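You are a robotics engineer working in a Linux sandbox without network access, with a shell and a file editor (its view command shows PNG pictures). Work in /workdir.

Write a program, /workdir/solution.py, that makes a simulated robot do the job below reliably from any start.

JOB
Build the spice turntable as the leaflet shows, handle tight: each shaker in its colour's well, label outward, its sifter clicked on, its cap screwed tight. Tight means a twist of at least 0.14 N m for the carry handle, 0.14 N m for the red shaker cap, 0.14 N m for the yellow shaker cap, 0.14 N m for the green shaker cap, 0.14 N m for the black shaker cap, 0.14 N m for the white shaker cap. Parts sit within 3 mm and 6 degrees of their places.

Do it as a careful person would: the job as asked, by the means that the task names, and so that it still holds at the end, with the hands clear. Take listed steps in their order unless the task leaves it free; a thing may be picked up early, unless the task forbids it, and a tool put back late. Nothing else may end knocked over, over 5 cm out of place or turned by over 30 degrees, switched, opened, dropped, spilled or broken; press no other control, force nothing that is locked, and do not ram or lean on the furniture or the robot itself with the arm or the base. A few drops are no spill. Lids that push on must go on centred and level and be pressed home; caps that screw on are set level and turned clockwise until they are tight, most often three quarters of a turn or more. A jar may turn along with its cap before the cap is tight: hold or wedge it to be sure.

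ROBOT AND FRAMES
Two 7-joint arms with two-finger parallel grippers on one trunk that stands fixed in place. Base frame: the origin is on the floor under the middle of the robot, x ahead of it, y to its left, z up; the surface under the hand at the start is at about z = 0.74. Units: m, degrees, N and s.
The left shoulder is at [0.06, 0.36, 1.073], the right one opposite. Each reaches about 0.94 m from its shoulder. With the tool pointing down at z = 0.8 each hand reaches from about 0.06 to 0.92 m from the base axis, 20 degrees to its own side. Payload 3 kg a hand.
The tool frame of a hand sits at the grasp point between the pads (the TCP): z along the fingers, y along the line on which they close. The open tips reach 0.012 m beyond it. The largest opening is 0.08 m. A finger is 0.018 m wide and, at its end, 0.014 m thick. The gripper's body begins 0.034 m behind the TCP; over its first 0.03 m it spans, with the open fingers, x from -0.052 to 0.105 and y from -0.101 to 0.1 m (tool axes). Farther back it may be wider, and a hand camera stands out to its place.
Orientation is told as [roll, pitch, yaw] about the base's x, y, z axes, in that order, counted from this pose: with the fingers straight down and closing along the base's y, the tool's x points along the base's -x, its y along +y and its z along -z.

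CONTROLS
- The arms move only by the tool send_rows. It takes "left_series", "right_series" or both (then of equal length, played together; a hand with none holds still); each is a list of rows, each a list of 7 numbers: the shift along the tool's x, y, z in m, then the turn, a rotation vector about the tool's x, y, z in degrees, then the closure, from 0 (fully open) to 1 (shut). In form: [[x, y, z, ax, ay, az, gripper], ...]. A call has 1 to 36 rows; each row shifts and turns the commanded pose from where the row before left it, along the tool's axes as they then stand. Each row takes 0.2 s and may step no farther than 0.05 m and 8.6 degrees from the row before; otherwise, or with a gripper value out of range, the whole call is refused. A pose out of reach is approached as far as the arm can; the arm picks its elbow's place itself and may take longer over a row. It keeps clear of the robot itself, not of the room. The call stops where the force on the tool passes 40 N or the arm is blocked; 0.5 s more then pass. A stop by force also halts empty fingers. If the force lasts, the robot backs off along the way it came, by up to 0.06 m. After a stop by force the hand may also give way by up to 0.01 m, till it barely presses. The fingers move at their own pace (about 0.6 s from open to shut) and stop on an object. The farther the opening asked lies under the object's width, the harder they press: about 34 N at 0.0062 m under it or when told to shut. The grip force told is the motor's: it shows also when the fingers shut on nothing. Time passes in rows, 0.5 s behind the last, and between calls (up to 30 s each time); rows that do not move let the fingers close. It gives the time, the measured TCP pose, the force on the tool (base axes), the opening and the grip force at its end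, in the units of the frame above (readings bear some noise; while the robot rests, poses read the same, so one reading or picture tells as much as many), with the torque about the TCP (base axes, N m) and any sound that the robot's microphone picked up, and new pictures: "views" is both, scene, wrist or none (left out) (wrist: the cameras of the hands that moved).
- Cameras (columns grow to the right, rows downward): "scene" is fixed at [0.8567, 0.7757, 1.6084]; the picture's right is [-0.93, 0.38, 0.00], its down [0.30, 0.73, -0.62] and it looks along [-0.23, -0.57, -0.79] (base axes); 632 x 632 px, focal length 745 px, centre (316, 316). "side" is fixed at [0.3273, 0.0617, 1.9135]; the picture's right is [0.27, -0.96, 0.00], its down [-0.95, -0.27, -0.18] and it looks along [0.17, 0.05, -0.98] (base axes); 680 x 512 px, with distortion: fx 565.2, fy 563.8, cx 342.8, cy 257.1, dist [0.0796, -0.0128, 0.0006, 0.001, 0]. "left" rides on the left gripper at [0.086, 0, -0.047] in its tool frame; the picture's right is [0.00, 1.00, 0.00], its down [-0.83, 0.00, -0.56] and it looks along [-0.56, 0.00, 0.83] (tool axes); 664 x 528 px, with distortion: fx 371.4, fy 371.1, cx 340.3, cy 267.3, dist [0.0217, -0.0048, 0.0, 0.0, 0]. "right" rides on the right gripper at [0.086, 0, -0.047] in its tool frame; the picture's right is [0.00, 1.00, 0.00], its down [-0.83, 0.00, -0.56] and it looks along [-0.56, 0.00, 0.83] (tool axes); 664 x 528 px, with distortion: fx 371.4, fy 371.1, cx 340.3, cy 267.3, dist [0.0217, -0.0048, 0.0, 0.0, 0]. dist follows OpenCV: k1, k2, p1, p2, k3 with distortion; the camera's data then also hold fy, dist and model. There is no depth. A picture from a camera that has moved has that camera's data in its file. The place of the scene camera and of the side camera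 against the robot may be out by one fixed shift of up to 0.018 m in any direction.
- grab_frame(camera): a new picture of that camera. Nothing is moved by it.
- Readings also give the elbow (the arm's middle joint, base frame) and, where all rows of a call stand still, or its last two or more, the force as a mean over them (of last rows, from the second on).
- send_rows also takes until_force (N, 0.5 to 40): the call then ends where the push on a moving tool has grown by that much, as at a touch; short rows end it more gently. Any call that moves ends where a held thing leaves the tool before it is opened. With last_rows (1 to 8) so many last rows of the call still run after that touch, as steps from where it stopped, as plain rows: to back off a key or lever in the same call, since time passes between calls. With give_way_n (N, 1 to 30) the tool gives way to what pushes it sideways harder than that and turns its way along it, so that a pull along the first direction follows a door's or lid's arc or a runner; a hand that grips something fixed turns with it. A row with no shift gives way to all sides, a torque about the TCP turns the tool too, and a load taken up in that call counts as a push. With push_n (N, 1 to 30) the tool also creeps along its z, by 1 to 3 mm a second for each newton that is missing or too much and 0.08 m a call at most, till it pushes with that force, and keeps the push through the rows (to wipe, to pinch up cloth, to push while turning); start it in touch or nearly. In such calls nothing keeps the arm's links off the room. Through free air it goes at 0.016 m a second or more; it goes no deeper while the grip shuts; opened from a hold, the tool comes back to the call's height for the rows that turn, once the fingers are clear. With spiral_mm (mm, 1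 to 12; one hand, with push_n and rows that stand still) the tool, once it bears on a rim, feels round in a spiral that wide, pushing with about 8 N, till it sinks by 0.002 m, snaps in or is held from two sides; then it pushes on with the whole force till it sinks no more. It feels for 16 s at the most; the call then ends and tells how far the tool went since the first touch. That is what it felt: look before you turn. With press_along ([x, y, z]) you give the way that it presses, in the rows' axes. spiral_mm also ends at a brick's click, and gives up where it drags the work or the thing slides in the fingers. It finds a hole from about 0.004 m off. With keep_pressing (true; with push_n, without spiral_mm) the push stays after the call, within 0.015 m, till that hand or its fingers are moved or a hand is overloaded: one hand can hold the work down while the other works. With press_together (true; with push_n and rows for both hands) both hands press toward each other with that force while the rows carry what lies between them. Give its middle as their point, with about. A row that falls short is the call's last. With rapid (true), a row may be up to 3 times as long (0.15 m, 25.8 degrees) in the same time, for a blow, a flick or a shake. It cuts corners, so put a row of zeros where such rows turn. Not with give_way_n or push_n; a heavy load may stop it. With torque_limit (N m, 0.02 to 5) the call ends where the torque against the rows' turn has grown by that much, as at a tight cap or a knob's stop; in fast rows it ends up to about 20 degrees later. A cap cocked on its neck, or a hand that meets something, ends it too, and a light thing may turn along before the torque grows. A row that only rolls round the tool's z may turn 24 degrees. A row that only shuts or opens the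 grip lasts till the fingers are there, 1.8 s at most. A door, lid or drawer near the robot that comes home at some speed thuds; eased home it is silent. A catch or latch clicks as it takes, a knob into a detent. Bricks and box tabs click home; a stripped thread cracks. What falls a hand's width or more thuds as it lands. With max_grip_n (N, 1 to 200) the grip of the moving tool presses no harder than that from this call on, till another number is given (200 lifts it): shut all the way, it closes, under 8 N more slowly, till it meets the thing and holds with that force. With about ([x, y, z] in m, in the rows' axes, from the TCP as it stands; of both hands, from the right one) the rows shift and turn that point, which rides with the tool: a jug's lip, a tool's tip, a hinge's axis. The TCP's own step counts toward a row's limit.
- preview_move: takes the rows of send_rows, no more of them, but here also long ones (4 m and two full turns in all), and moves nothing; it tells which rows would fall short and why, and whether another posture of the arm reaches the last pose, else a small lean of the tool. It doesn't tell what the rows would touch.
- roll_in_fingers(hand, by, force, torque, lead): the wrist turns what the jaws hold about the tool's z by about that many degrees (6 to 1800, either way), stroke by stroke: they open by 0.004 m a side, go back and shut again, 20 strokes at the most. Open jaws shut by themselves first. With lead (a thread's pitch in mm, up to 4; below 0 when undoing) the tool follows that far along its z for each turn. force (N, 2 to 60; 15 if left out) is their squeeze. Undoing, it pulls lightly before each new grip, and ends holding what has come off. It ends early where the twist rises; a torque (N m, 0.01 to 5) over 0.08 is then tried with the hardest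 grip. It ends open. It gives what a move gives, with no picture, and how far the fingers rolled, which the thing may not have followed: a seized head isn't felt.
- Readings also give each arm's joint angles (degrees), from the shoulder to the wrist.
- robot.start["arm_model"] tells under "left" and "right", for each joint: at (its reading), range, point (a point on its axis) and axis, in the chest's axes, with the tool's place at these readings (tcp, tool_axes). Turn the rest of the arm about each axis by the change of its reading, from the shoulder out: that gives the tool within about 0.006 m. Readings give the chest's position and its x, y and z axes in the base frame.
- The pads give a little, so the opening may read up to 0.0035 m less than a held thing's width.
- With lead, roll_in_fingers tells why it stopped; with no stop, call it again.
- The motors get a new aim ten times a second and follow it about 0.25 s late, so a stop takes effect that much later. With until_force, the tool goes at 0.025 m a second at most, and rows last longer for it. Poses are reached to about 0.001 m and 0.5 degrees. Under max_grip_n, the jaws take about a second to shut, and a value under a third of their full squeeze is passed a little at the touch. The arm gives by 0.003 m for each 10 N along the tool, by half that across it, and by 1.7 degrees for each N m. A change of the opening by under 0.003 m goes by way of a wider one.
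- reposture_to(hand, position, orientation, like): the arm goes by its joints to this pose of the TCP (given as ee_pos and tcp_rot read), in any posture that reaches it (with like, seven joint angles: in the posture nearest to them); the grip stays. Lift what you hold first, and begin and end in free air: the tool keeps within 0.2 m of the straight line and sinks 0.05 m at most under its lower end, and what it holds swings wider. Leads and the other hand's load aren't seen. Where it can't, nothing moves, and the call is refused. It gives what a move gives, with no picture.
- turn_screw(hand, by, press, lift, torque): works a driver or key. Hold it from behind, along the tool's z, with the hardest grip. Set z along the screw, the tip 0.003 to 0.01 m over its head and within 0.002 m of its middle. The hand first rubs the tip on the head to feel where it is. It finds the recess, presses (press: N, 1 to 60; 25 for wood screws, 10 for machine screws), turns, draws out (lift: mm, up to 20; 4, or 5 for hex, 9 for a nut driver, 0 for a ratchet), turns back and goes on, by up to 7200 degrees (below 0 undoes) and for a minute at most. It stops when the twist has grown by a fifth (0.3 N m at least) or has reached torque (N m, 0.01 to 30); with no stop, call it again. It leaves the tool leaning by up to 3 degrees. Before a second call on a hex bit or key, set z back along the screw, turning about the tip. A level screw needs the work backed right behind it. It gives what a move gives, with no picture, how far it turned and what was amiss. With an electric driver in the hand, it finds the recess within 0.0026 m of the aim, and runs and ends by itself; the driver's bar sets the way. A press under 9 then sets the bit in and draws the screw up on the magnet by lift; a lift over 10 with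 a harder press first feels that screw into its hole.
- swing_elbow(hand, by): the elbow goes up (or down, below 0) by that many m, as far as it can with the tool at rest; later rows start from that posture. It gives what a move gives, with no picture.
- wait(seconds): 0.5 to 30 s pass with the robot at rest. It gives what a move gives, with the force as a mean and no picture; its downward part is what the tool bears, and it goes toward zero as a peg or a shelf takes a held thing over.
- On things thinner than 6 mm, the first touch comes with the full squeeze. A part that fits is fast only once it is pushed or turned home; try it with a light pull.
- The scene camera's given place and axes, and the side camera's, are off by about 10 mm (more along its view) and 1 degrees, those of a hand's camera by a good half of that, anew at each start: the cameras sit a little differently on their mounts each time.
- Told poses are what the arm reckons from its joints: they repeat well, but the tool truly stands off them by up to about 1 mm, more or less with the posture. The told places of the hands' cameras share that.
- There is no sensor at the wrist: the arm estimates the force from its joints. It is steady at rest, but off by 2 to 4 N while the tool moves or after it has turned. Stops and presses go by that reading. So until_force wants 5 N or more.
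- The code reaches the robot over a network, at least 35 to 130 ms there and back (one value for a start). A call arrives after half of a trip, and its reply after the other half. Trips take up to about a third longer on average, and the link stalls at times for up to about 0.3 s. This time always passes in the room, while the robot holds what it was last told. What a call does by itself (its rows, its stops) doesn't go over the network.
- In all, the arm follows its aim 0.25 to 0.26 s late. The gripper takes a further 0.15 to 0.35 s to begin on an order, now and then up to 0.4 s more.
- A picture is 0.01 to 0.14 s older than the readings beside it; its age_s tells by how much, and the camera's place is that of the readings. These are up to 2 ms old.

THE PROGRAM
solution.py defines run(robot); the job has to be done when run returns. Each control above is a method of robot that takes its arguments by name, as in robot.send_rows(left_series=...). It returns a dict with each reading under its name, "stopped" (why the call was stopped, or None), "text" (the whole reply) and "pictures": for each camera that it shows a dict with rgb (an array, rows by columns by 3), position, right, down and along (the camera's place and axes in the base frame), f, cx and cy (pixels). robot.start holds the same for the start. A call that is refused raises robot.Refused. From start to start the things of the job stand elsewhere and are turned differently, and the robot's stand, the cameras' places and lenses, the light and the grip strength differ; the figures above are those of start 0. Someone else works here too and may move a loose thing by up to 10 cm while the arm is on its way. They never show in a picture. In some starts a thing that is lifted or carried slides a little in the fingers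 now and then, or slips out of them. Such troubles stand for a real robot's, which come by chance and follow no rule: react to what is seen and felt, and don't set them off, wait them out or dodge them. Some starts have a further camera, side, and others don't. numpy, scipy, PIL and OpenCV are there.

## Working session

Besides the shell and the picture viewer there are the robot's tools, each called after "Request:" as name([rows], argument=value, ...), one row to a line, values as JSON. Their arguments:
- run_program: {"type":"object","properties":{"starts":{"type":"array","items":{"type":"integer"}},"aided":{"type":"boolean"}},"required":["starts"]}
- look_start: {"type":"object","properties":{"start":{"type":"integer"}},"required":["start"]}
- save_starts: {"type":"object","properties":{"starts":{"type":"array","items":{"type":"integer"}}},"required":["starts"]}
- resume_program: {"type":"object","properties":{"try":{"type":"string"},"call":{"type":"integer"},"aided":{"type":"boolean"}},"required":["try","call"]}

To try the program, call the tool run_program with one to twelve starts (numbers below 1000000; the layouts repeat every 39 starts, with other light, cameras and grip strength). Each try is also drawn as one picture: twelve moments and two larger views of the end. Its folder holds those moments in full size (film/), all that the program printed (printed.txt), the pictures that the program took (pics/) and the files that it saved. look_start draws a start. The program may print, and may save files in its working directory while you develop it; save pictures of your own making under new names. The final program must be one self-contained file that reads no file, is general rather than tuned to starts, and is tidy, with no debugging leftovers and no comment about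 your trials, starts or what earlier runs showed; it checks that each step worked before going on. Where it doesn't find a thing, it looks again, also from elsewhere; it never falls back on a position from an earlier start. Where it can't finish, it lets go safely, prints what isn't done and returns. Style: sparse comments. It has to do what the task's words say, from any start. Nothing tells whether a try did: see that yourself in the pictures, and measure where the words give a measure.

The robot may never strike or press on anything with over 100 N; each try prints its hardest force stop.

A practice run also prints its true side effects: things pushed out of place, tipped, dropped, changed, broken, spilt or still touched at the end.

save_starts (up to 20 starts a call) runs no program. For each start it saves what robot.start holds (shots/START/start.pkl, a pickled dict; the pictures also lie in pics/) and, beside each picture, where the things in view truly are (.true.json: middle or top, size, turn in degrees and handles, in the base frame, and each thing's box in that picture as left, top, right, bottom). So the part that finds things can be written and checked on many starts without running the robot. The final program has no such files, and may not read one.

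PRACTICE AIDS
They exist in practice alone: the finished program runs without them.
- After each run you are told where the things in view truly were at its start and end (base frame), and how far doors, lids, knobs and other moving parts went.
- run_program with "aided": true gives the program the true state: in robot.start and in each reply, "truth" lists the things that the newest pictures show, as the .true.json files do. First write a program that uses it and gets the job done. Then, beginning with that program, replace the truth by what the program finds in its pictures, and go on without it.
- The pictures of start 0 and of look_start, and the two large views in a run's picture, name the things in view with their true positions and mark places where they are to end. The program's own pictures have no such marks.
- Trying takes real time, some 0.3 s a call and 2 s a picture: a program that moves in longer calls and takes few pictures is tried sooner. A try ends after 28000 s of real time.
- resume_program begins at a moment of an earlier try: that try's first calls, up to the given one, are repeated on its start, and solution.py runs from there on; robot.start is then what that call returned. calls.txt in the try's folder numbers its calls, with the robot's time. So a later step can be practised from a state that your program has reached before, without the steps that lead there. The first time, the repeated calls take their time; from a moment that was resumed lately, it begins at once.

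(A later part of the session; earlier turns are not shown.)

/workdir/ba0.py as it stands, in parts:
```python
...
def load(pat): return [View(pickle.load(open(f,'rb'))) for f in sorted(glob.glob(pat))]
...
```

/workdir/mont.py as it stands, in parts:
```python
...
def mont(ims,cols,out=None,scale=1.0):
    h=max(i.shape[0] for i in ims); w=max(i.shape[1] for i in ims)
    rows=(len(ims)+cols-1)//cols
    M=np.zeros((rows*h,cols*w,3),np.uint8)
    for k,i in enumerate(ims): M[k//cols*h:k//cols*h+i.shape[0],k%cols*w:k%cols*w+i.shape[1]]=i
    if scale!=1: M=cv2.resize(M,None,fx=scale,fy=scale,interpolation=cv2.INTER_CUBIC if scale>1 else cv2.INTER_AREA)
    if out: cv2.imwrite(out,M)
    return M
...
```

Request:
run_program(starts=[0,2,3,5,8,11,12,18], aided=true)

```text
start 0: the program ran to its end; ended at 43 s after 39 calls; force stops 0; side effects: none; picture: runs/013_start0/film.png
truly, at the start (base frame, m): turntable foot middle [0.69, 0.12, 0.784], turned -90.0 degrees; bearing ring middle [0.706, 0.27, 0.756], turned 61.0 degrees; turntable deck middle [0.668, 0.475, 0.766], turned -122.0 degrees; chili shaker middle [0.46, 0.032, 0.781], turned 119.0 degrees; mustard shaker middle [0.744, -0.063, 0.793], turned -4.0 degrees; dill shaker middle [0.455, -0.239, 0.785], turned -54.0 degrees; pepper shaker middle [0.594, 0.286, 0.793], turned -28.0 degrees; garlic shaker middle [0.462, 0.207, 0.781], turned 112.0 degrees; red sifter middle [0.406, 0.095, 0.744], turned 83.0 degrees; red shaker cap middle [0.563, 0.051, 0.762], turned -168.0 degrees; yellow sifter middle [0.335, -0.006, 0.744], turned -1.0 degrees; yellow shaker cap middle [0.625, -0.275, 0.757], turned -149.0 degrees; green sifter middle [0.665, -0.013, 0.756], turned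 -28.0 degrees; green shaker cap middle [0.769, -0.293, 0.75], turned 42.0 degrees; black sifter middle [0.693, -0.224, 0.756], turned -90.0 degrees; black shaker cap middle [0.602, -0.179, 0.762], turned -23.0 degrees
truly, at the end (base frame, m): turntable foot middle [0.69, 0.12, 0.784], turned -90.0 degrees; bearing ring middle [0.706, 0.27, 0.756], turned 61.0 degrees; turntable deck middle [0.668, 0.475, 0.766], turned -122.0 degrees; chili shaker middle [0.46, 0.032, 0.781], turned 119.0 degrees; mustard shaker middle [0.744, -0.063, 0.793], turned -4.0 degrees; dill shaker middle [0.455, -0.239, 0.785], turned -54.0 degrees; pepper shaker middle [0.594, 0.286, 0.793], turned -28.0 degrees; garlic shaker middle [0.462, 0.207, 0.781], turned 112.0 degrees; red sifter middle [0.406, 0.095, 0.744], turned 83.0 degrees; red shaker cap middle [0.563, 0.051, 0.762], turned -168.0 degrees; yellow sifter middle [0.335, -0.006, 0.744], turned -1.0 degrees; yellow shaker cap middle [0.625, -0.275, 0.757], turned -149.0 degrees; green sifter middle [0.665, -0.013, 0.756], turned -28.0 degrees; green shaker cap middle [0.769, -0.293, 0.75], turned 42.0 degrees; black sifter middle [0.693, -0.224, 0.756], turned -90.0 degrees; black shaker cap middle [0.602, -0.179, 0.762], turned -23.0 degrees
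real 7220 53 16

start 2: the program ran to its end; ended at 41 s after 39 calls; force stops 0; side effects: none; picture: runs/013_start2/film.png
truly, at the start (base frame, m): turntable foot middle [0.658, 0.157, 0.784], turned -179.0 degrees; bearing ring middle [0.74, 0.305, 0.756], turned -90.0 degrees; turntable deck middle [0.705, 0.534, 0.766], turned 30.0 degrees; chili shaker middle [0.42, 0.137, 0.761], turned -52.0 degrees; mustard shaker middle [0.517, 0.37, 0.793], turned 25.0 degrees; dill shaker middle [0.417, 0.055, 0.761], turned -69.0 degrees; pepper shaker middle [0.679, 0.029, 0.793], turned -107.0 degrees; garlic shaker middle [0.501, -0.238, 0.781], turned -79.0 degrees; red sifter middle [0.834, -0.131, 0.744], turned 128.0 degrees; red shaker cap middle [0.459, -0.104, 0.75], turned 45.0 degrees; yellow sifter middle [0.348, 0.15, 0.744], turned 65.0 degrees; yellow shaker cap middle [0.717, -0.246, 0.75], turned 178.0 degrees; green sifter middle [0.548, -0.095, 0.756], turned 34.0 degrees; green shaker cap middle [0.662, -0.172, 0.762], turned 10.0 degrees; black sifter middle [0.613, 0.01, 0.756], turned -24.0 degrees; black shaker cap middle [0.642, -0.094, 0.762], turned 163.0 degrees
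truly, at the end (base frame, m): turntable foot middle [0.658, 0.157, 0.784], turned -179.0 degrees; bearing ring middle [0.74, 0.305, 0.756], turned -90.0 degrees; turntable deck middle [0.705, 0.534, 0.766], turned 30.0 degrees; chili shaker middle [0.42, 0.137, 0.761], turned -52.0 degrees; mustard shaker middle [0.517, 0.37, 0.793], turned 25.0 degrees; dill shaker middle [0.417, 0.055, 0.761], turned -69.0 degrees; pepper shaker middle [0.679, 0.029, 0.793], turned -107.0 degrees; garlic shaker middle [0.501, -0.238, 0.781], turned -79.0 degrees; red sifter middle [0.834, -0.131, 0.744], turned 128.0 degrees; red shaker cap middle [0.459, -0.104, 0.75], turned 45.0 degrees; yellow sifter middle [0.348, 0.15, 0.744], turned 65.0 degrees; yellow shaker cap middle [0.717, -0.246, 0.75], turned 178.0 degrees; green sifter middle [0.548, -0.095, 0.756], turned 34.0 degrees; green shaker cap middle [0.662, -0.172, 0.762], turned 10.0 degrees; black sifter middle [0.613, 0.01, 0.756], turned -24.0 degrees; black shaker cap middle [0.642, -0.094, 0.762], turned 163.0 degrees
real 7219 52 16

start 3: the program ran to its end; ended at 35 s after 39 calls; force stops 0; side effects: none; picture: runs/013_start3/film.png
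truly, at the start (base frame, m): turntable foot middle [0.69, 0.22, 0.784], turned -90.0 degrees; bearing ring middle [0.74, 0.355, 0.756], turned -90.0 degrees; turntable deck middle [0.685, 0.498, 0.766], turned -90.0 degrees; chili shaker middle [0.417, 0.41, 0.761], turned -120.0 degrees; mustard shaker middle [0.545, 0.15, 0.793], turned -148.0 degrees; dill shaker middle [0.659, -0.216, 0.781], turned -175.0 degrees; pepper shaker middle [0.444, 0.292, 0.781], turned -25.0 degrees; garlic shaker middle [0.651, -0.057, 0.793], turned 119.0 degrees; red sifter middle [0.883, -0.157, 0.744], turned 151.0 degrees; red shaker cap middle [0.782, -0.037, 0.762], turned -55.0 degrees; yellow sifter middle [0.509, 0.259, 0.756], turned -171.0 degrees; yellow shaker cap middle [0.754, -0.181, 0.75], turned 179.0 degrees; green sifter middle [0.624, 0.031, 0.756], turned -59.0 degrees; green shaker cap middle [0.614, 0.111, 0.762], turned 92.0 degrees; black sifter middle [0.428, 0.07, 0.744], turned -64.0 degrees; black shaker cap middle [0.519, -0.174, 0.757], turned -13.0 degrees
truly, at the end (base frame, m): turntable foot middle [0.69, 0.22, 0.784], turned -90.0 degrees; bearing ring middle [0.74, 0.355, 0.756], turned -90.0 degrees; turntable deck middle [0.685, 0.498, 0.766], turned -90.0 degrees; chili shaker middle [0.417, 0.41, 0.761], turned -120.0 degrees; mustard shaker middle [0.545, 0.15, 0.793], turned -148.0 degrees; dill shaker middle [0.659, -0.216, 0.781], turned -175.0 degrees; pepper shaker middle [0.444, 0.292, 0.781], turned -25.0 degrees; garlic shaker middle [0.651, -0.057, 0.793], turned 119.0 degrees; red sifter middle [0.883, -0.157, 0.744], turned 151.0 degrees; red shaker cap middle [0.782, -0.037, 0.762], turned -55.0 degrees; yellow sifter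 middle [0.509, 0.259, 0.756], turned -171.0 degrees; yellow shaker cap middle [0.754, -0.181, 0.75], turned 179.0 degrees; green sifter middle [0.624, 0.031, 0.756], turned -59.0 degrees; green shaker cap middle [0.614, 0.111, 0.762], turned 92.0 degrees; black sifter middle [0.428, 0.07, 0.744], turned -64.0 degrees; black shaker cap middle [0.519, -0.174, 0.757], turned -13.0 degrees
real 7254 41 16

start 5: the program ran to its end; ended at 40 s after 39 calls; force stops 0; side effects: none; picture: runs/013_start5/film.png
truly, at the start (base frame, m): turntable foot middle [0.69, 0.12, 0.784], turned -90.0 degrees; bearing ring middle [0.472, 0.243, 0.752], turned -85.0 degrees; turntable deck middle [0.659, 0.398, 0.766], turned -113.0 degrees; chili shaker middle [0.45, -0.172, 0.781], turned -74.0 degrees; mustard shaker middle [0.491, 0.335, 0.793], turned 110.0 degrees; dill shaker middle [0.414, -0.089, 0.761], turned -169.0 degrees; pepper shaker middle [0.412, 0.001, 0.761], turned 18.0 degrees; garlic shaker middle [0.574, -0.132, 0.793], turned 21.0 degrees; red sifter middle [0.804, -0.236, 0.751], turned -33.0 degrees; red shaker cap middle [0.667, -0.157, 0.762], turned -63.0 degrees; yellow sifter middle [0.759, -0.009, 0.756], turned -68.0 degrees; yellow shaker cap middle [0.555, -0.307, 0.75], turned -111.0 degrees; green sifter middle [0.646, -0.232, 0.756], turned -172.0 degrees; green shaker cap middle [0.766, -0.313, 0.75], turned -25.0 degrees; black sifter middle [0.51, -0.147, 0.756], turned -107.0 degrees; black shaker cap middle [0.703, -0.073, 0.762], turned 90.0 degrees
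truly, at the end (base frame, m): turntable foot middle [0.69, 0.12, 0.784], turned -90.0 degrees; bearing ring middle [0.472, 0.243, 0.752], turned -85.0 degrees; turntable deck middle [0.659, 0.398, 0.766], turned -113.0 degrees; chili shaker middle [0.45, -0.172, 0.781], turned -74.0 degrees; mustard shaker middle [0.491, 0.335, 0.793], turned 110.0 degrees; dill shaker middle [0.414, -0.089, 0.761], turned -169.0 degrees; pepper shaker middle [0.412, 0.001, 0.761], turned 18.0 degrees; garlic shaker middle [0.574, -0.132, 0.793], turned 21.0 degrees; red sifter middle [0.804, -0.236, 0.751], turned -33.0 degrees; red shaker cap middle [0.667, -0.157, 0.762], turned -63.0 degrees; yellow sifter middle [0.759, -0.009, 0.756], turned -68.0 degrees; yellow shaker cap middle [0.555, -0.307, 0.75], turned -111.0 degrees; green sifter middle [0.646, -0.232, 0.756], turned -172.0 degrees; green shaker cap middle [0.766, -0.313, 0.75], turned -25.0 degrees; black sifter middle [0.51, -0.147, 0.756], turned -107.0 degrees; black shaker cap middle [0.703, -0.073, 0.762], turned 90.0 degrees
real 7251 45 16

start 8: the program ran to its end; ended at 38 s after 39 calls; force stops 0; side effects: none; picture: runs/013_start8/film.png
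truly, at the start (base frame, m): turntable foot middle [0.69, 0.22, 0.784], turned -90.0 degrees; bearing ring middle [0.74, 0.355, 0.756], turned -90.0 degrees; turntable deck middle [0.65, 0.527, 0.766], turned 173.0 degrees; chili shaker middle [0.421, 0.367, 0.761], turned -2.0 degrees; mustard shaker middle [0.55, 0.237, 0.793], turned 88.0 degrees; dill shaker middle [0.506, 0.044, 0.793], turned -123.0 degrees; pepper shaker middle [0.602, 0.355, 0.793], turned 119.0 degrees; garlic shaker middle [0.566, -0.198, 0.781], turned 30.0 degrees; red sifter middle [0.43, 0.122, 0.744], turned -78.0 degrees; red shaker cap middle [0.605, 0.063, 0.762], turned 91.0 degrees; yellow sifter middle [0.729, 0.063, 0.756], turned -3.0 degrees; yellow shaker cap middle [0.607, -0.112, 0.762], turned -99.0 degrees; green sifter middle [0.858, -0.071, 0.744], turned -45.0 degrees; green shaker cap middle [0.545, -0.068, 0.762], turned -163.0 degrees; black sifter middle [0.601, -0.029, 0.756], turned 89.0 degrees; black shaker cap middle [0.479, -0.146, 0.757], turned -79.0 degrees
truly, at the end (base frame, m): turntable foot middle [0.69, 0.22, 0.784], turned -90.0 degrees; bearing ring middle [0.74, 0.355, 0.756], turned -90.0 degrees; turntable deck middle [0.65, 0.527, 0.766], turned 173.0 degrees; chili shaker middle [0.421, 0.367, 0.761], turned -2.0 degrees; mustard shaker middle [0.55, 0.237, 0.793], turned 88.0 degrees; dill shaker middle [0.506, 0.044, 0.793], turned -123.0 degrees; pepper shaker middle [0.602, 0.355, 0.793], turned 119.0 degrees; garlic shaker middle [0.566, -0.198, 0.781], turned 30.0 degrees; red sifter middle [0.43, 0.122, 0.744], turned -78.0 degrees; red shaker cap middle [0.605, 0.063, 0.762], turned 91.0 degrees; yellow sifter middle [0.729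, 0.063, 0.756], turned -3.0 degrees; yellow shaker cap middle [0.607, -0.112, 0.762], turned -99.0 degrees; green sifter middle [0.858, -0.071, 0.744], turned -45.0 degrees; green shaker cap middle [0.545, -0.068, 0.762], turned -163.0 degrees; black sifter middle [0.601, -0.029, 0.756], turned 89.0 degrees; black shaker cap middle [0.479, -0.146, 0.757], turned -79.0 degrees
real 7252 43 16

start 11: the program ran to its end; ended at 37 s after 39 calls; force stops 0; side effects: none; picture: runs/013_start11/film.png
truly, at the start (base frame, m): turntable foot middle [0.69, 0.17, 0.784], turned -90.0 degrees; bearing ring middle [0.74, 0.305, 0.756], turned -90.0 degrees; turntable deck middle [0.618, 0.476, 0.766], turned 121.0 degrees; chili shaker middle [0.574, 0.085, 0.793], turned 88.0 degrees; mustard shaker middle [0.454, 0.284, 0.781], turned 83.0 degrees; dill shaker middle [0.629, -0.015, 0.793], turned -12.0 degrees; pepper shaker middle [0.552, 0.181, 0.793], turned -76.0 degrees; garlic shaker middle [0.742, -0.018, 0.793], turned 70.0 degrees; red sifter middle [0.655, -0.215, 0.754], turned 92.0 degrees; red shaker cap middle [0.743, -0.27, 0.75], turned 165.0 degrees; yellow sifter middle [0.607, -0.094, 0.756], turned 46.0 degrees; yellow shaker cap middle [0.454, 0.032, 0.75], turned -89.0 degrees; green sifter middle [0.579, -0.254, 0.744], turned 173.0 degrees; green shaker cap middle [0.559, -0.002, 0.762], turned 97.0 degrees; black sifter middle [0.894, -0.099, 0.744], turned 30.0 degrees; black shaker cap middle [0.477, -0.182, 0.757], turned -122.0 degrees
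truly, at the end (base frame, m): turntable foot middle [0.69, 0.17, 0.784], turned -90.0 degrees; bearing ring middle [0.74, 0.305, 0.756], turned -90.0 degrees; turntable deck middle [0.618, 0.476, 0.766], turned 121.0 degrees; chili shaker middle [0.574, 0.085, 0.793], turned 88.0 degrees; mustard shaker middle [0.454, 0.284, 0.781], turned 83.0 degrees; dill shaker middle [0.629, -0.015, 0.793], turned -12.0 degrees; pepper shaker middle [0.552, 0.181, 0.793], turned -76.0 degrees; garlic shaker middle [0.742, -0.018, 0.793], turned 70.0 degrees; red sifter middle [0.655, -0.215, 0.754], turned 92.0 degrees; red shaker cap middle [0.743, -0.27, 0.75], turned 165.0 degrees; yellow sifter middle [0.607, -0.094, 0.756], turned 46.0 degrees; yellow shaker cap middle [0.454, 0.032, 0.75], turned -89.0 degrees; green sifter middle [0.579, -0.254, 0.744], turned 173.0 degrees; green shaker cap middle [0.559, -0.002, 0.762], turned 97.0 degrees; black sifter middle [0.894, -0.099, 0.744], turned 30.0 degrees; black shaker cap middle [0.477, -0.182, 0.757], turned -122.0 degrees
real 7220 49 16

start 12: the program ran to its end; ended at 40 s after 39 calls; force stops 0; side effects: none; picture: runs/013_start12/film.png
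truly, at the start (base frame, m): turntable foot middle [0.74, 0.12, 0.784], turned -90.0 degrees; bearing ring middle [0.577, 0.362, 0.756], turned 82.0 degrees; turntable deck middle [0.781, 0.446, 0.766], turned 92.0 degrees; chili shaker middle [0.465, 0.242, 0.761], turned -19.0 degrees; mustard shaker middle [0.473, -0.078, 0.761], turned 92.0 degrees; dill shaker middle [0.507, 0.19, 0.781], turned -16.0 degrees; pepper shaker middle [0.773, 0.27, 0.793], turned 132.0 degrees; garlic shaker middle [0.873, -0.241, 0.781], turned 170.0 degrees; red sifter middle [0.735, -0.06, 0.756], turned 44.0 degrees; red shaker cap middle [0.789, 0.003, 0.762], turned 10.0 degrees; yellow sifter middle [0.653, -0.09, 0.756], turned -100.0 degrees; yellow shaker cap middle [0.702, -0.317, 0.75], turned -106.0 degrees; green sifter middle [0.637, -0.267, 0.753], turned -5.0 degrees; green shaker cap middle [0.529, 0.003, 0.758], turned -131.0 degrees; black sifter middle [0.654, -0.146, 0.756], turned 9.0 degrees; black shaker cap middle [0.511, -0.179, 0.75], turned -48.0 degrees
truly, at the end (base frame, m): turntable foot middle [0.74, 0.12, 0.784], turned -90.0 degrees; bearing ring middle [0.577, 0.362, 0.756], turned 82.0 degrees; turntable deck middle [0.781, 0.446, 0.766], turned 92.0 degrees; chili shaker middle [0.465, 0.242, 0.761], turned -19.0 degrees; mustard shaker middle [0.473, -0.078, 0.761], turned 92.0 degrees; dill shaker middle [0.507, 0.19, 0.781], turned -16.0 degrees; pepper shaker middle [0.773, 0.27, 0.793], turned 132.0 degrees; garlic shaker middle [0.873, -0.241, 0.781], turned 170.0 degrees; red sifter middle [0.735, -0.06, 0.756], turned 44.0 degrees; red shaker cap middle [0.789, 0.003, 0.762], turned 10.0 degrees; yellow sifter middle [0.653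, -0.09, 0.756], turned -100.0 degrees; yellow shaker cap middle [0.702, -0.317, 0.75], turned -106.0 degrees; green sifter middle [0.637, -0.267, 0.753], turned -5.0 degrees; green shaker cap middle [0.529, 0.003, 0.758], turned -131.0 degrees; black sifter middle [0.654, -0.146, 0.756], turned 9.0 degrees; black shaker cap middle [0.511, -0.179, 0.75], turned -48.0 degrees
real 7254 45 16

start 18: the program ran to its end; ended at 41 s after 39 calls; force stops 0; side effects: none; picture: runs/013_start18/film.png
truly, at the start (base frame, m): turntable foot middle [0.69, 0.07, 0.784], turned -90.0 degrees; bearing ring middle [0.521, 0.312, 0.756], turned -89.0 degrees; turntable deck middle [0.685, 0.348, 0.766], turned -90.0 degrees; chili shaker middle [0.451, 0.224, 0.781], turned 179.0 degrees; mustard shaker middle [0.496, -0.094, 0.793], turned 72.0 degrees; dill shaker middle [0.419, 0.048, 0.761], turned -110.0 degrees; pepper shaker middle [0.571, 0.195, 0.793], turned 83.0 degrees; garlic shaker middle [0.504, -0.345, 0.781], turned -137.0 degrees; red sifter middle [0.737, -0.185, 0.756], turned -111.0 degrees; red shaker cap middle [0.728, -0.078, 0.762], turned -59.0 degrees; yellow sifter middle [0.483, -0.212, 0.753], turned 171.0 degrees; yellow shaker cap middle [0.685, -0.364, 0.75], turned -69.0 degrees; green sifter middle [0.654, -0.062, 0.756], turned 88.0 degrees; green shaker cap middle [0.605, -0.186, 0.762], turned -113.0 degrees; black sifter middle [0.579, -0.358, 0.744], turned -168.0 degrees; black shaker cap middle [0.833, -0.284, 0.75], turned 161.0 degrees
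truly, at the end (base frame, m): turntable foot middle [0.69, 0.07, 0.784], turned -90.0 degrees; bearing ring middle [0.521, 0.312, 0.756], turned -89.0 degrees; turntable deck middle [0.685, 0.348, 0.766], turned -90.0 degrees; chili shaker middle [0.451, 0.224, 0.781], turned 179.0 degrees; mustard shaker middle [0.496, -0.094, 0.793], turned 72.0 degrees; dill shaker middle [0.419, 0.048, 0.761], turned -110.0 degrees; pepper shaker middle [0.571, 0.195, 0.793], turned 83.0 degrees; garlic shaker middle [0.504, -0.345, 0.781], turned -137.0 degrees; red sifter middle [0.737, -0.185, 0.756], turned -111.0 degrees; red shaker cap middle [0.728, -0.078, 0.762], turned -59.0 degrees; yellow sifter middle [0.483, -0.212, 0.753], turned 171.0 degrees; yellow shaker cap middle [0.685, -0.364, 0.75], turned -69.0 degrees; green sifter middle [0.654, -0.062, 0.756], turned 88.0 degrees; green shaker cap middle [0.605, -0.186, 0.762], turned -113.0 degrees; black sifter middle [0.579, -0.358, 0.744], turned -168.0 degrees; black shaker cap middle [0.833, -0.284, 0.75], turned 161.0 degrees
real 7219 52 16
```

```bash
cd /workdir && ls && ls src runs && cat src/a_base.py src/b_hand.py
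```

```text
ba0.py
cal0.npy
lib0.py
m1.py
m2.py
m3.py
meas.py
mont.py
pics
runs
shots
shots.py
solution.py
src
start0
stats.py
v
runs:
002_start0
003_start0
004_start2
005_start0
006_start0
007_start0
008_start0
009_start0
010_start0
011_start0
012_start0
013_start0
013_start11
013_start12
013_start18
013_start2
013_start3
013_start5
013_start8

src:
a_base.py
b_hand.py
"""Builds the spice turntable: ring, deck, shakers, sifters, caps, handle."""
from collections import namedtuple

import cv2
import numpy as np
from scipy.optimize import least_squares
from scipy.spatial.transform import Rotation

X, Y, Z = np.eye(3)
DOWN = np.diag([-1.0, 1.0, -1.0])


class Trouble(Exception):
    """A step did not work; the caller may try it again."""


# ---------------------------------------------------------------- geometry

def unit(v):
    return v / np.maximum(np.linalg.norm(v, axis=-1, keepdims=True), 1e-12)


def wrap(angle, middle=0.0, period=360.0):
    return (angle - middle + period / 2) % period - period / 2 + middle


def heading(v):
    return np.degrees(np.arctan2(v[1], v[0]))


def toward(angle):
    a = np.radians(angle)
    return np.stack([np.cos(a), np.sin(a), np.zeros_like(a)], -1)


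def turn(degrees_about):
    return cv2.Rodrigues(np.radians(np.asarray(degrees_about, float)))[0]


def lean_of(axis):
    """The rotation vector, in degrees, that tips the vertical onto axis."""
    hinge = np.array([-axis[1], axis[0], 0.0])
    size = np.linalg.norm(hinge)
    return (hinge / size if size > 1e-9 else X) * np.degrees(np.arctan2(size, axis[2]))


def at(xy, z):
    return np.array([xy[0], xy[1], z])


def apart(a, b):
    return float(np.hypot(a[0] - b[0], a[1] - b[1]))


class Pose:
    def __init__(self, p=(0.0, 0.0, 0.0), R=np.eye(3)):
        self.p, self.R = np.array(p, float), np.array(R, float)

    def __matmul__(self, other):
        return Pose(self.p + self.R @ other.p, self.R @ other.R)

    def inverse(self):
        return Pose(-self.p @ self.R, self.R.T)

    def out(self, points):
        return points @ self.R.T + self.p

    def into(self, points):
        return (points - self.p) @ self.R

    def shifted(self, by):
        return Pose(self.p + by, self.R)

    def at_height(self, z):
        return Pose(at(self.p, z), self.R)

    @property
    def axis(self):
        return self.R[:, 2]

    @property
    def tilt(self):
        return float(np.linalg.norm(lean_of(self.axis)))

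    @property
    def yaw(self):
        return heading(turn(-lean_of(self.axis)) @ self.R[:, 0])


def tool_axes(yaw, pitch=0.0):
    return turn(Z * yaw) @ turn(Y * pitch) @ DOWN


# ---------------------------------------------------------------- the hands

FULL_OPENING = 0.08
LENS = np.array([0.086, 0.0, -0.047])
GAZE = np.array([-0.562, 0.0, 0.827])


class Hand:
    """One arm, moved through tool poses; it keeps track of the commanded pose."""

    def __init__(self, robot, name):
        self.robot, self.name = robot, name
        self.side = 1 if name == "left" else -1
        self.shoulder = np.add(robot.start["chest position"], [0.06, 0.36 * self.side, 0.0])
        self.note(robot.start)
        self.aim, self.opening = self.pose, self.width
        self.mount = np.zeros(6)

    def note(self, reply):
        def read(key):
            return np.array(reply[f"{self.name}_{key}"], float)
        axes = Rotation.from_euler("xyz", read("tcp_rot"), degrees=True).as_matrix()
        self.pose = Pose(read("ee_pos"), axes @ DOWN)
        self.force, self.torque = read("wrist_force"), read("torque")
        self.width = float(read("gripper_width"))
        self.stopped, self.text = reply.get("stopped") or "", reply["text"]

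    def swivel(self, pose):
        """The tool's yaw, counted from the middle of the last joint's range."""
        yaw = Pose(pose.p, pose.R @ DOWN).yaw
        return wrap(yaw - self.easy_yaw(pose.p))

    def easy_yaw(self, p):
        return heading(p - self.shoulder) - 45.0 * self.side

    def wrist(self, pose):
        flange = pose.p - 0.207 * pose.axis
        out = flange - self.shoulder
        return flange - 0.088 * unit(out - (out @ pose.axis) * pose.axis)

    def reaches(self, pose, spare=0.0):
        stretch = np.linalg.norm(self.wrist(pose) - self.shoulder)
        return 0.24 < stretch < 0.708 - spare and abs(self.swivel(pose)) < 155

    def between(self, a, b, step, angle):
        """Poses from a to b, turning the way round that the last joint allows."""
        yaws = [self.swivel(e) + self.easy_yaw(e.p) for e in (a, b)]
        leans = [lean_of(-e.axis) for e in (a, b)]
        sweep = np.hypot(yaws[1] - yaws[0], np.linalg.norm(leans[1] - leans[0]))
        count = int(max(np.linalg.norm(b.p - a.p) / step, sweep / angle)) + 1
        while True:
            poses = [Pose(a.p + (b.p - a.p) * t,
                          turn(leans[0] + (leans[1] - leans[0]) * t)
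                          @ tool_axes(yaws[0] + (yaws[1] - yaws[0]) * t))
                     for t in np.linspace(0, 1, count + 1)]
            least = min(np.trace(p.R.T @ q.R) for p, q in zip(poses, poses[1:]))
            if least >= 1 + 2 * np.cos(np.radians(angle)):
                return poses[1:]
            count += 1

    def rows(self, path, step, angle):
        """Rows for a path of poses and finger openings."""
        rows, here, opening = [], self.aim, self.opening
        for stop in path:
            if isinstance(stop, Pose):
                poses = self.between(here, stop, step, angle)
            else:
                poses, opening = [here], stop
            for pose in poses:
                change = here.inverse() @ pose
                spin = Rotation.from_matrix(change.R).as_rotvec(degrees=True)
                closure = np.clip(1 - opening / FULL_OPENING, 0, 1)
                rows.append([round(float(v), 6) for v in (*change.p, *spin, closure)])
                here = pose
        return rows, here, opening

    def can_follow(self, *path):
        rows = self.rows(path, 0.4, 60.0)[0]
        try:
            reply = self.robot.preview_move(**{self.name + "_series": rows})
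        except self.robot.Refused:
            return False
        return "every row is in reach" in reply["text"]

    def move(self, *path, step=0.045, angle=8.4, touching=False, **options):
        rows, end, self.opening = self.rows(path, step, angle)
        for first in range(0, len(rows), 36):
            series = {self.name + "_series": rows[first:first + 36]}
            self.note(self.robot.send_rows(**series, **options))
            if self.stopped:
                break
        miss = end.inverse() @ self.pose
        spin = Rotation.from_matrix(miss.R).as_rotvec(degrees=True)
        if self.stopped or np.linalg.norm(miss.p) > 0.002 or np.linalg.norm(spin) > 1.0:
            self.aim = self.pose
        else:
            self.aim = end if touching else end @ Pose(miss.p / 3, turn(spin / 3))
        return not self.stopped

    def viewpoint(self, target, yaw, pitch, distance):
        R = tool_axes(yaw, pitch)
        return Pose(target - R @ (LENS + GAZE * distance), R)
```

```bash
cd /workdir && cat solution.py | sed -n '/^def run/,$p' && cat ba0.py meas.py mont.py stats.py
```

```text
def run(robot):
    t0=time.time()
    L,R=Hand(robot,'left'),Hand(robot,'right'); S=[]; T={t['name']:t for t in robot.start['truth']}
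    def go(h,*p):
        h.move(*p,step=.08,angle=16,rapid=True)
        if h.stopped or 'reach' in h.text: print(len(S),h.stopped,[l for l in h.text.split('\n') if 'reach' in l])
    def shot(h,tag):
        r=robot.grab_frame(camera=h.name); p=dict(r['pictures'][h.name]); p.update(tag=tag,hand=h.name,width=h.width,truth=r['truth']); S.append(p)
        for t in r['truth']: T[t['name']]=t
    def cam(p,yaw,pitch):
        A=tool_axes(yaw,pitch); return Pose(np.array(p)-A@LENS,A)
    park=lambda h: Pose([.36,.56*h.side,1.05],tool_axes(20*h.side))
    go(R,park(R))
    for x,y,pi in ((.47,.54,30),(.62,.54,14),(.62,.32,14),(.47,.32,30),(.47,.10,30),(.60,.10,12)):
        go(L,cam([x,y,1.10],0,pi)); shot(L,'survey')
    f=at(T['turntable foot']['centre'],.77); az=heading(f-L.shoulder)
    for yaw,pi,d in ((0,-8,.28),(85,8,.26),(-80,25,.27),(-165,22,.27)):
        go(L,L.viewpoint(f,az+yaw,pi,d)); shot(L,'cal')
    go(L,park(L))
    for x,y,pi in ((.47,-.32,30),(.62,-.32,14),(.62,-.11,14),(.47,-.11,30)):
        go(R,cam([x,y,1.10],0,pi)); shot(R,'survey')
    for p,yaw,pi in (((.52,.05,1.04),25,0),((.66,-.08,1.04),85,0),((.58,.03,1.08),140,25)):
        go(R,cam(p,yaw,pi)); shot(R,'cal')
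    go(R,park(R))
    for c in ('scene','side'):
        if c in robot.start['pictures']:
            p=dict(robot.grab_frame(camera=c)['pictures'][c]); p.update(tag=c,hand=c); S.append(p)
    pickle.dump((S,T),open('survey.pkl','wb'))
    print('real',round(t0%10000),round(time.time()-t0),len(T))
import glob,pickle,cv2,numpy as np,time
from scipy.spatial.transform import Rotation as Rot
from scipy.optimize import least_squares
class View:
    def __init__(s,p,cal=np.zeros(6)):
        s.p=p; s.rgb=p['rgb']
        A=np.stack([p['right'],p['down'],p['along']],1); U,_,V=np.linalg.svd(A); s.R0=U@V; s.t0=np.array(p['position'])
        s.K=np.array([[p['f'],0,p['cx']],[0,p.get('fy',p['f']),p['cy']],[0,0,1]]); s.d=np.array(p.get('dist',np.zeros(5)),float)
        s.set(cal)
    def set(s,cal):
        s.R=s.R0@Rot.from_rotvec(cal[3:6]).as_matrix(); s.t=s.t0+s.R0@cal[:3]
    def norm(s,uv): 
        n=cv2.undistortPoints(np.array(uv,float).reshape(-1,1,2),s.K,s.d).reshape(-1,2); return np.c_[n,np.ones(len(n))]
    def proj(s,P):
        c=(np.atleast_2d(P)-s.t)@s.R; n=c[:,:2]/c[:,2:]; r2=(n**2).sum(1,keepdims=True); n=n*(1+s.d[0]*r2+s.d[1]*r2**2)
        return n*[s.K[0,0],s.K[1,1]]+s.K[:2,2]
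    def plane(s,uv,z):
        d=s.norm(uv)@s.R.T; return s.t+d*((z-s.t[2])/d[:,2:])
def load(pat): return [View(pickle.load(open(f,'rb'))) for f in sorted(glob.glob(pat))]
def ba(V,verbose=True):
    sift=cv2.SIFT_create(contrastThreshold=0.02); F=[]
    for v in V:
        m=np.full(v.rgb.shape[:2],255,np.uint8); m[385:]=0
        k,d=sift.detectAndCompute(cv2.cvtColor(v.rgb,cv2.COLOR_RGB2GRAY),m); F.append((v.norm([q.pt for q in k]),d))
    M=[]
    for i in range(len(V)):
        for j in range(i):
            if np.linalg.norm(V[i].t-V[j].t)<0.03: continue
            mm=[(a.queryIdx,a.trainIdx) for a,b in cv2.BFMatcher().knnMatch(F[i][1],F[j][1],k=2) if a.distance<.7*b.distance]
            if len(mm)>8: mm=np.array(mm); M.append([i,j,F[i][0][mm[:,0]],F[j][0][mm[:,1]]])
    def res(cal,split=False):
        for v in V: v.set(cal)
        out=[]
        for i,j,a,b in M:
            a=a@V[i].R.T; b=b@V[j].R.T; t=V[i].t-V[j].t
            la=np.cross(t,b)@V[i].R; lb=np.cross(t,a)@V[j].R
            out.append(371*(a*np.cross(t,b)).sum(1)/np.sqrt((la[:,:2]**2+lb[:,:2]**2).sum(1)))
        return out if split else np.concatenate(out)
    cal=np.zeros(6)
    for fs in (8,2,.5):
        cal=least_squares(res,cal,loss='cauchy',f_scale=fs,x_scale=.01).x
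    r=res(cal); print(np.round(cal[:3]*1000,2),np.round(np.degrees(cal[3:]),2),len(r),(abs(r)<2).sum(),np.median(abs(r[abs(r)<3])))
    return cal
if __name__=='__main__':
    V=load('runs/005_start0/shot_*')
    cal=ba(V); np.save('cal0.npy',cal)
    ba(V[:10]); ba(V[15:21]); ba(V[15:25]); ba(V[25:31]);ba(V[31:])
from ba0 import *
from mont import mont
from scipy.ndimage import map_coordinates
def circ(c,r,n=60):
    a=np.arange(n)*2*np.pi/n; return np.array(c)+r*np.c_[np.cos(a),np.sin(a),0*a],np.c_[-np.sin(a),np.cos(a),0*a]
def seg(a,b,n=12):
    a=np.array(a,float);b=np.array(b,float);t=(np.arange(n)+1)[:,None]/(n+1); return a+t*(b-a),np.tile((b-a)/np.linalg.norm(b-a),(n,1))
def cat(l): return np.vstack([a for a,b in l]),np.vstack([b for a,b in l])
def sil(v,c,r,z0,z1,n=10):
    d=v.t[:2]-c[:2]; D=np.linalg.norm(d); a0=np.arctan2(d[1],d[0]); o=[]
    for s in(-1,1):
        a=a0+s*np.arccos(min(r/D,1)); p=c[:2]+r*np.array([np.cos(a),np.sin(a)]); o.append(seg([*p,z0],[*p,z1],n))
    return cat(o)
def arc(v,c,r,n=20,span=70,off=0):
    d=v.t[:2]-np.array(c[:2]); a=np.arctan2(d[1],d[0])+np.radians(off+np.linspace(-span,span,n)); return np.array(c)+r*np.c_[np.cos(a),np.sin(a),0*a],np.c_[-np.sin(a),np.cos(a),0*a]
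def fit(V,model,x,ranges=(6,4,3,2,2)):
    x=np.array(x,float)
    for v in V: v.f=cv2.GaussianBlur(v.rgb.astype(np.float32),(0,0),.6)
    for rg in ranges:
        C=[]
        for v in V:
            P,T=model(x,v); u=v.proj(P); t=v.proj(P+T*1e-4)-u; t/=np.linalg.norm(t,axis=1,keepdims=True); n=t[:,::-1]*[1,-1]
            s=np.arange(-rg-.5,rg+.6,.25); pr=0
            for k in(-1,0,1):
                q=(u[:,None]+n[:,None]*s[None,:,None]+k*t[:,None]).astype(np.float32); pr=pr+cv2.remap(v.f,q[...,0],q[...,1],cv2.INTER_CUBIC)/3
            g=np.linalg.norm(pr[:,4:]-pr[:,:-4],axis=2); ss=s[2:-2]; k=(g*np.exp(-.5*(ss/rg/1.5)**2)).argmax(1)
            ok=(g.max(1)>5)&(k>0)&(k<len(ss)-1)&(u[:,1]<400)&(u.min(1)>5)&(u[:,0]<655)
            C.append((u+n*ss[k][:,None],n,ok))
        f=lambda x:np.concatenate([((v.proj(model(x,v)[0])-u)*n).sum(1)[ok] for v,(u,n,ok) in zip(V,C)])
        r=least_squares(f,x,loss='cauchy',f_scale=rg/5,x_scale='jac'); x=r.x
    print(np.round(x*1000,2),'med',np.round(np.median(abs(r.fun)),2),len(r.fun)); return x
def draw(V,model,x,out,size=420,cols=4,dots=True):
    ims=[]
    for v in V:
        u=v.proj(model(x,v)[0]); c=(u.min(0)+u.max(0))/2; s=size/(np.ptp(u,axis=0).max()*1.25)
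        im=cv2.warpAffine(v.rgb[...,::-1],np.array([[s,0,size/2-s*c[0]],[0,s,size/2-s*c[1]]]),(size,size),flags=cv2.INTER_CUBIC)
        if dots:
            for p in (u-c)*s+size/2: cv2.circle(im,(round(p[0]),round(p[1])),1,(255,255,0),-1)
        ims.append(im)
    return mont(ims,cols,out)
import sys,cv2,numpy as np
def mont(ims,cols,out=None,scale=1.0):
    h=max(i.shape[0] for i in ims); w=max(i.shape[1] for i in ims)
    rows=(len(ims)+cols-1)//cols
    M=np.zeros((rows*h,cols*w,3),np.uint8)
    for k,i in enumerate(ims): M[k//cols*h:k//cols*h+i.shape[0],k%cols*w:k%cols*w+i.shape[1]]=i
    if scale!=1: M=cv2.resize(M,None,fx=scale,fy=scale,interpolation=cv2.INTER_CUBIC if scale>1 else cv2.INTER_AREA)
    if out: cv2.imwrite(out,M)
    return M
if __name__=='__main__':
    ims=[]
    for f in sys.argv[4:]:
        i=cv2.imread(f); cv2.putText(i,f.split('/')[-1][:-4],(4,18),0,0.6,(255,0,255),2); ims.append(i)
    mont(ims,int(sys.argv[2]),sys.argv[1],float(sys.argv[3]))
import json,glob,sys,pickle
def truth(s):
    T={}
    for f in glob.glob(f'shots/{s}/pics/*.true.json'):
        for t in json.load(open(f))['things']: T[t['name']]=t
    return T
if __name__=='__main__':
  for s in range(int(sys.argv[1]),int(sys.argv[2])):
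    T=truth(s); d=pickle.load(open(f'shots/{s}/start.pkl','rb'))
    print(s,len(T),'L',d['left_ee_pos'],'R',d['right_ee_pos'],'foot',T.get('turntable foot',{}).get('centre'),T.get('turntable foot',{}).get('yaw'),'deck',T.get('turntable deck',{}).get('centre'))
    print('     ',[(n.replace(' shaker cap','cap'),t['tilt']) for n,t in T.items() if t['tilt']>1])
```

```bash
cd /workdir && ls runs/013_start8/pics | head -60 | tr '\n' ' '; python3 - <<'E'
import pickle,cv2
from mont import mont
for s in (8,18):
    S,T=pickle.load(open(f'runs/013_start{s}/survey.pkl','rb'))
    mont([p['rgb'][...,::-1] for p in S[:6]],3,f'v/s{s}a.png')
    mont([p['rgb'][...,::-1] for p in S[6:17]],4,f'v/s{s}b.png',.75)
    for n,t in T.items(): print(n,t['centre'],t['yaw'],t['tilt'])
    print()
E
```

```text
000_left.json 000_left.png 000_right.json 000_right.png 000_scene.json 000_scene.png 000_side.json 000_side.png 003_left.json 003_left.png 006_left.json 006_left.png 008_left.json 008_left.png 010_left.json 010_left.png 012_left.json 012_left.png 014_left.json 014_left.png 017_left.json 017_left.png 019_left.json 019_left.png 022_left.json 022_left.png 024_left.json 024_left.png 028_right.json 028_right.png 030_right.json 030_right.png 032_right.json 032_right.png 035_right.json 035_right.png 037_right.json 037_right.png 039_right.json 039_right.png 041_right.json 041_right.png 044_scene.json 044_scene.png 045_side.json 045_side.png turntable foot [0.69, 0.22, 0.784] -90.0 0
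bearing ring [0.74, 0.355, 0.756] -90.0 0
turntable deck [0.65, 0.527, 0.766] 173.0 0
chili shaker [0.421, 0.367, 0.761] -2.0 90
mustard shaker [0.55, 0.237, 0.793] 88.0 0
dill shaker [0.506, 0.044, 0.793] -123.0 0
pepper shaker [0.602, 0.355, 0.793] 119.0 0
garlic shaker [0.566, -0.198, 0.781] 30.0 0
red sifter [0.43, 0.122, 0.744] -78.0 0
red shaker cap [0.605, 0.063, 0.762] 91.0 0
yellow sifter [0.729, 0.063, 0.756] -3.0 0
yellow shaker cap [0.607, -0.112, 0.762] -99.0 0
green sifter [0.858, -0.071, 0.744] -45.0 0
green shaker cap [0.545, -0.068, 0.762] -163.0 0
black sifter [0.601, -0.029, 0.756] 89.0 0
black shaker cap [0.479, -0.146, 0.757] -79.0 23

turntable foot [0.69, 0.07, 0.784] -90.0 0
bearing ring [0.521, 0.312, 0.756] -89.0 0
turntable deck [0.685, 0.348, 0.766] -90.0 0
chili shaker [0.451, 0.224, 0.781] 179.0 0
mustard shaker [0.496, -0.094, 0.793] 72.0 0
dill shaker [0.419, 0.048, 0.761] -110.0 90
pepper shaker [0.571, 0.195, 0.793] 83.0 0
garlic shaker [0.504, -0.345, 0.781] -137.0 0
red sifter [0.737, -0.185, 0.756] -111.0 0
red shaker cap [0.728, -0.078, 0.762] -59.0 0
yellow sifter [0.483, -0.212, 0.753] 171.0 32
yellow shaker cap [0.685, -0.364, 0.75] -69.0 0
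green sifter [0.654, -0.062, 0.756] 88.0 0
green shaker cap [0.605, -0.186, 0.762] -113.0 0
black sifter [0.579, -0.358, 0.744] -168.0 0
black shaker cap [0.833, -0.284, 0.75] 161.0 0
```

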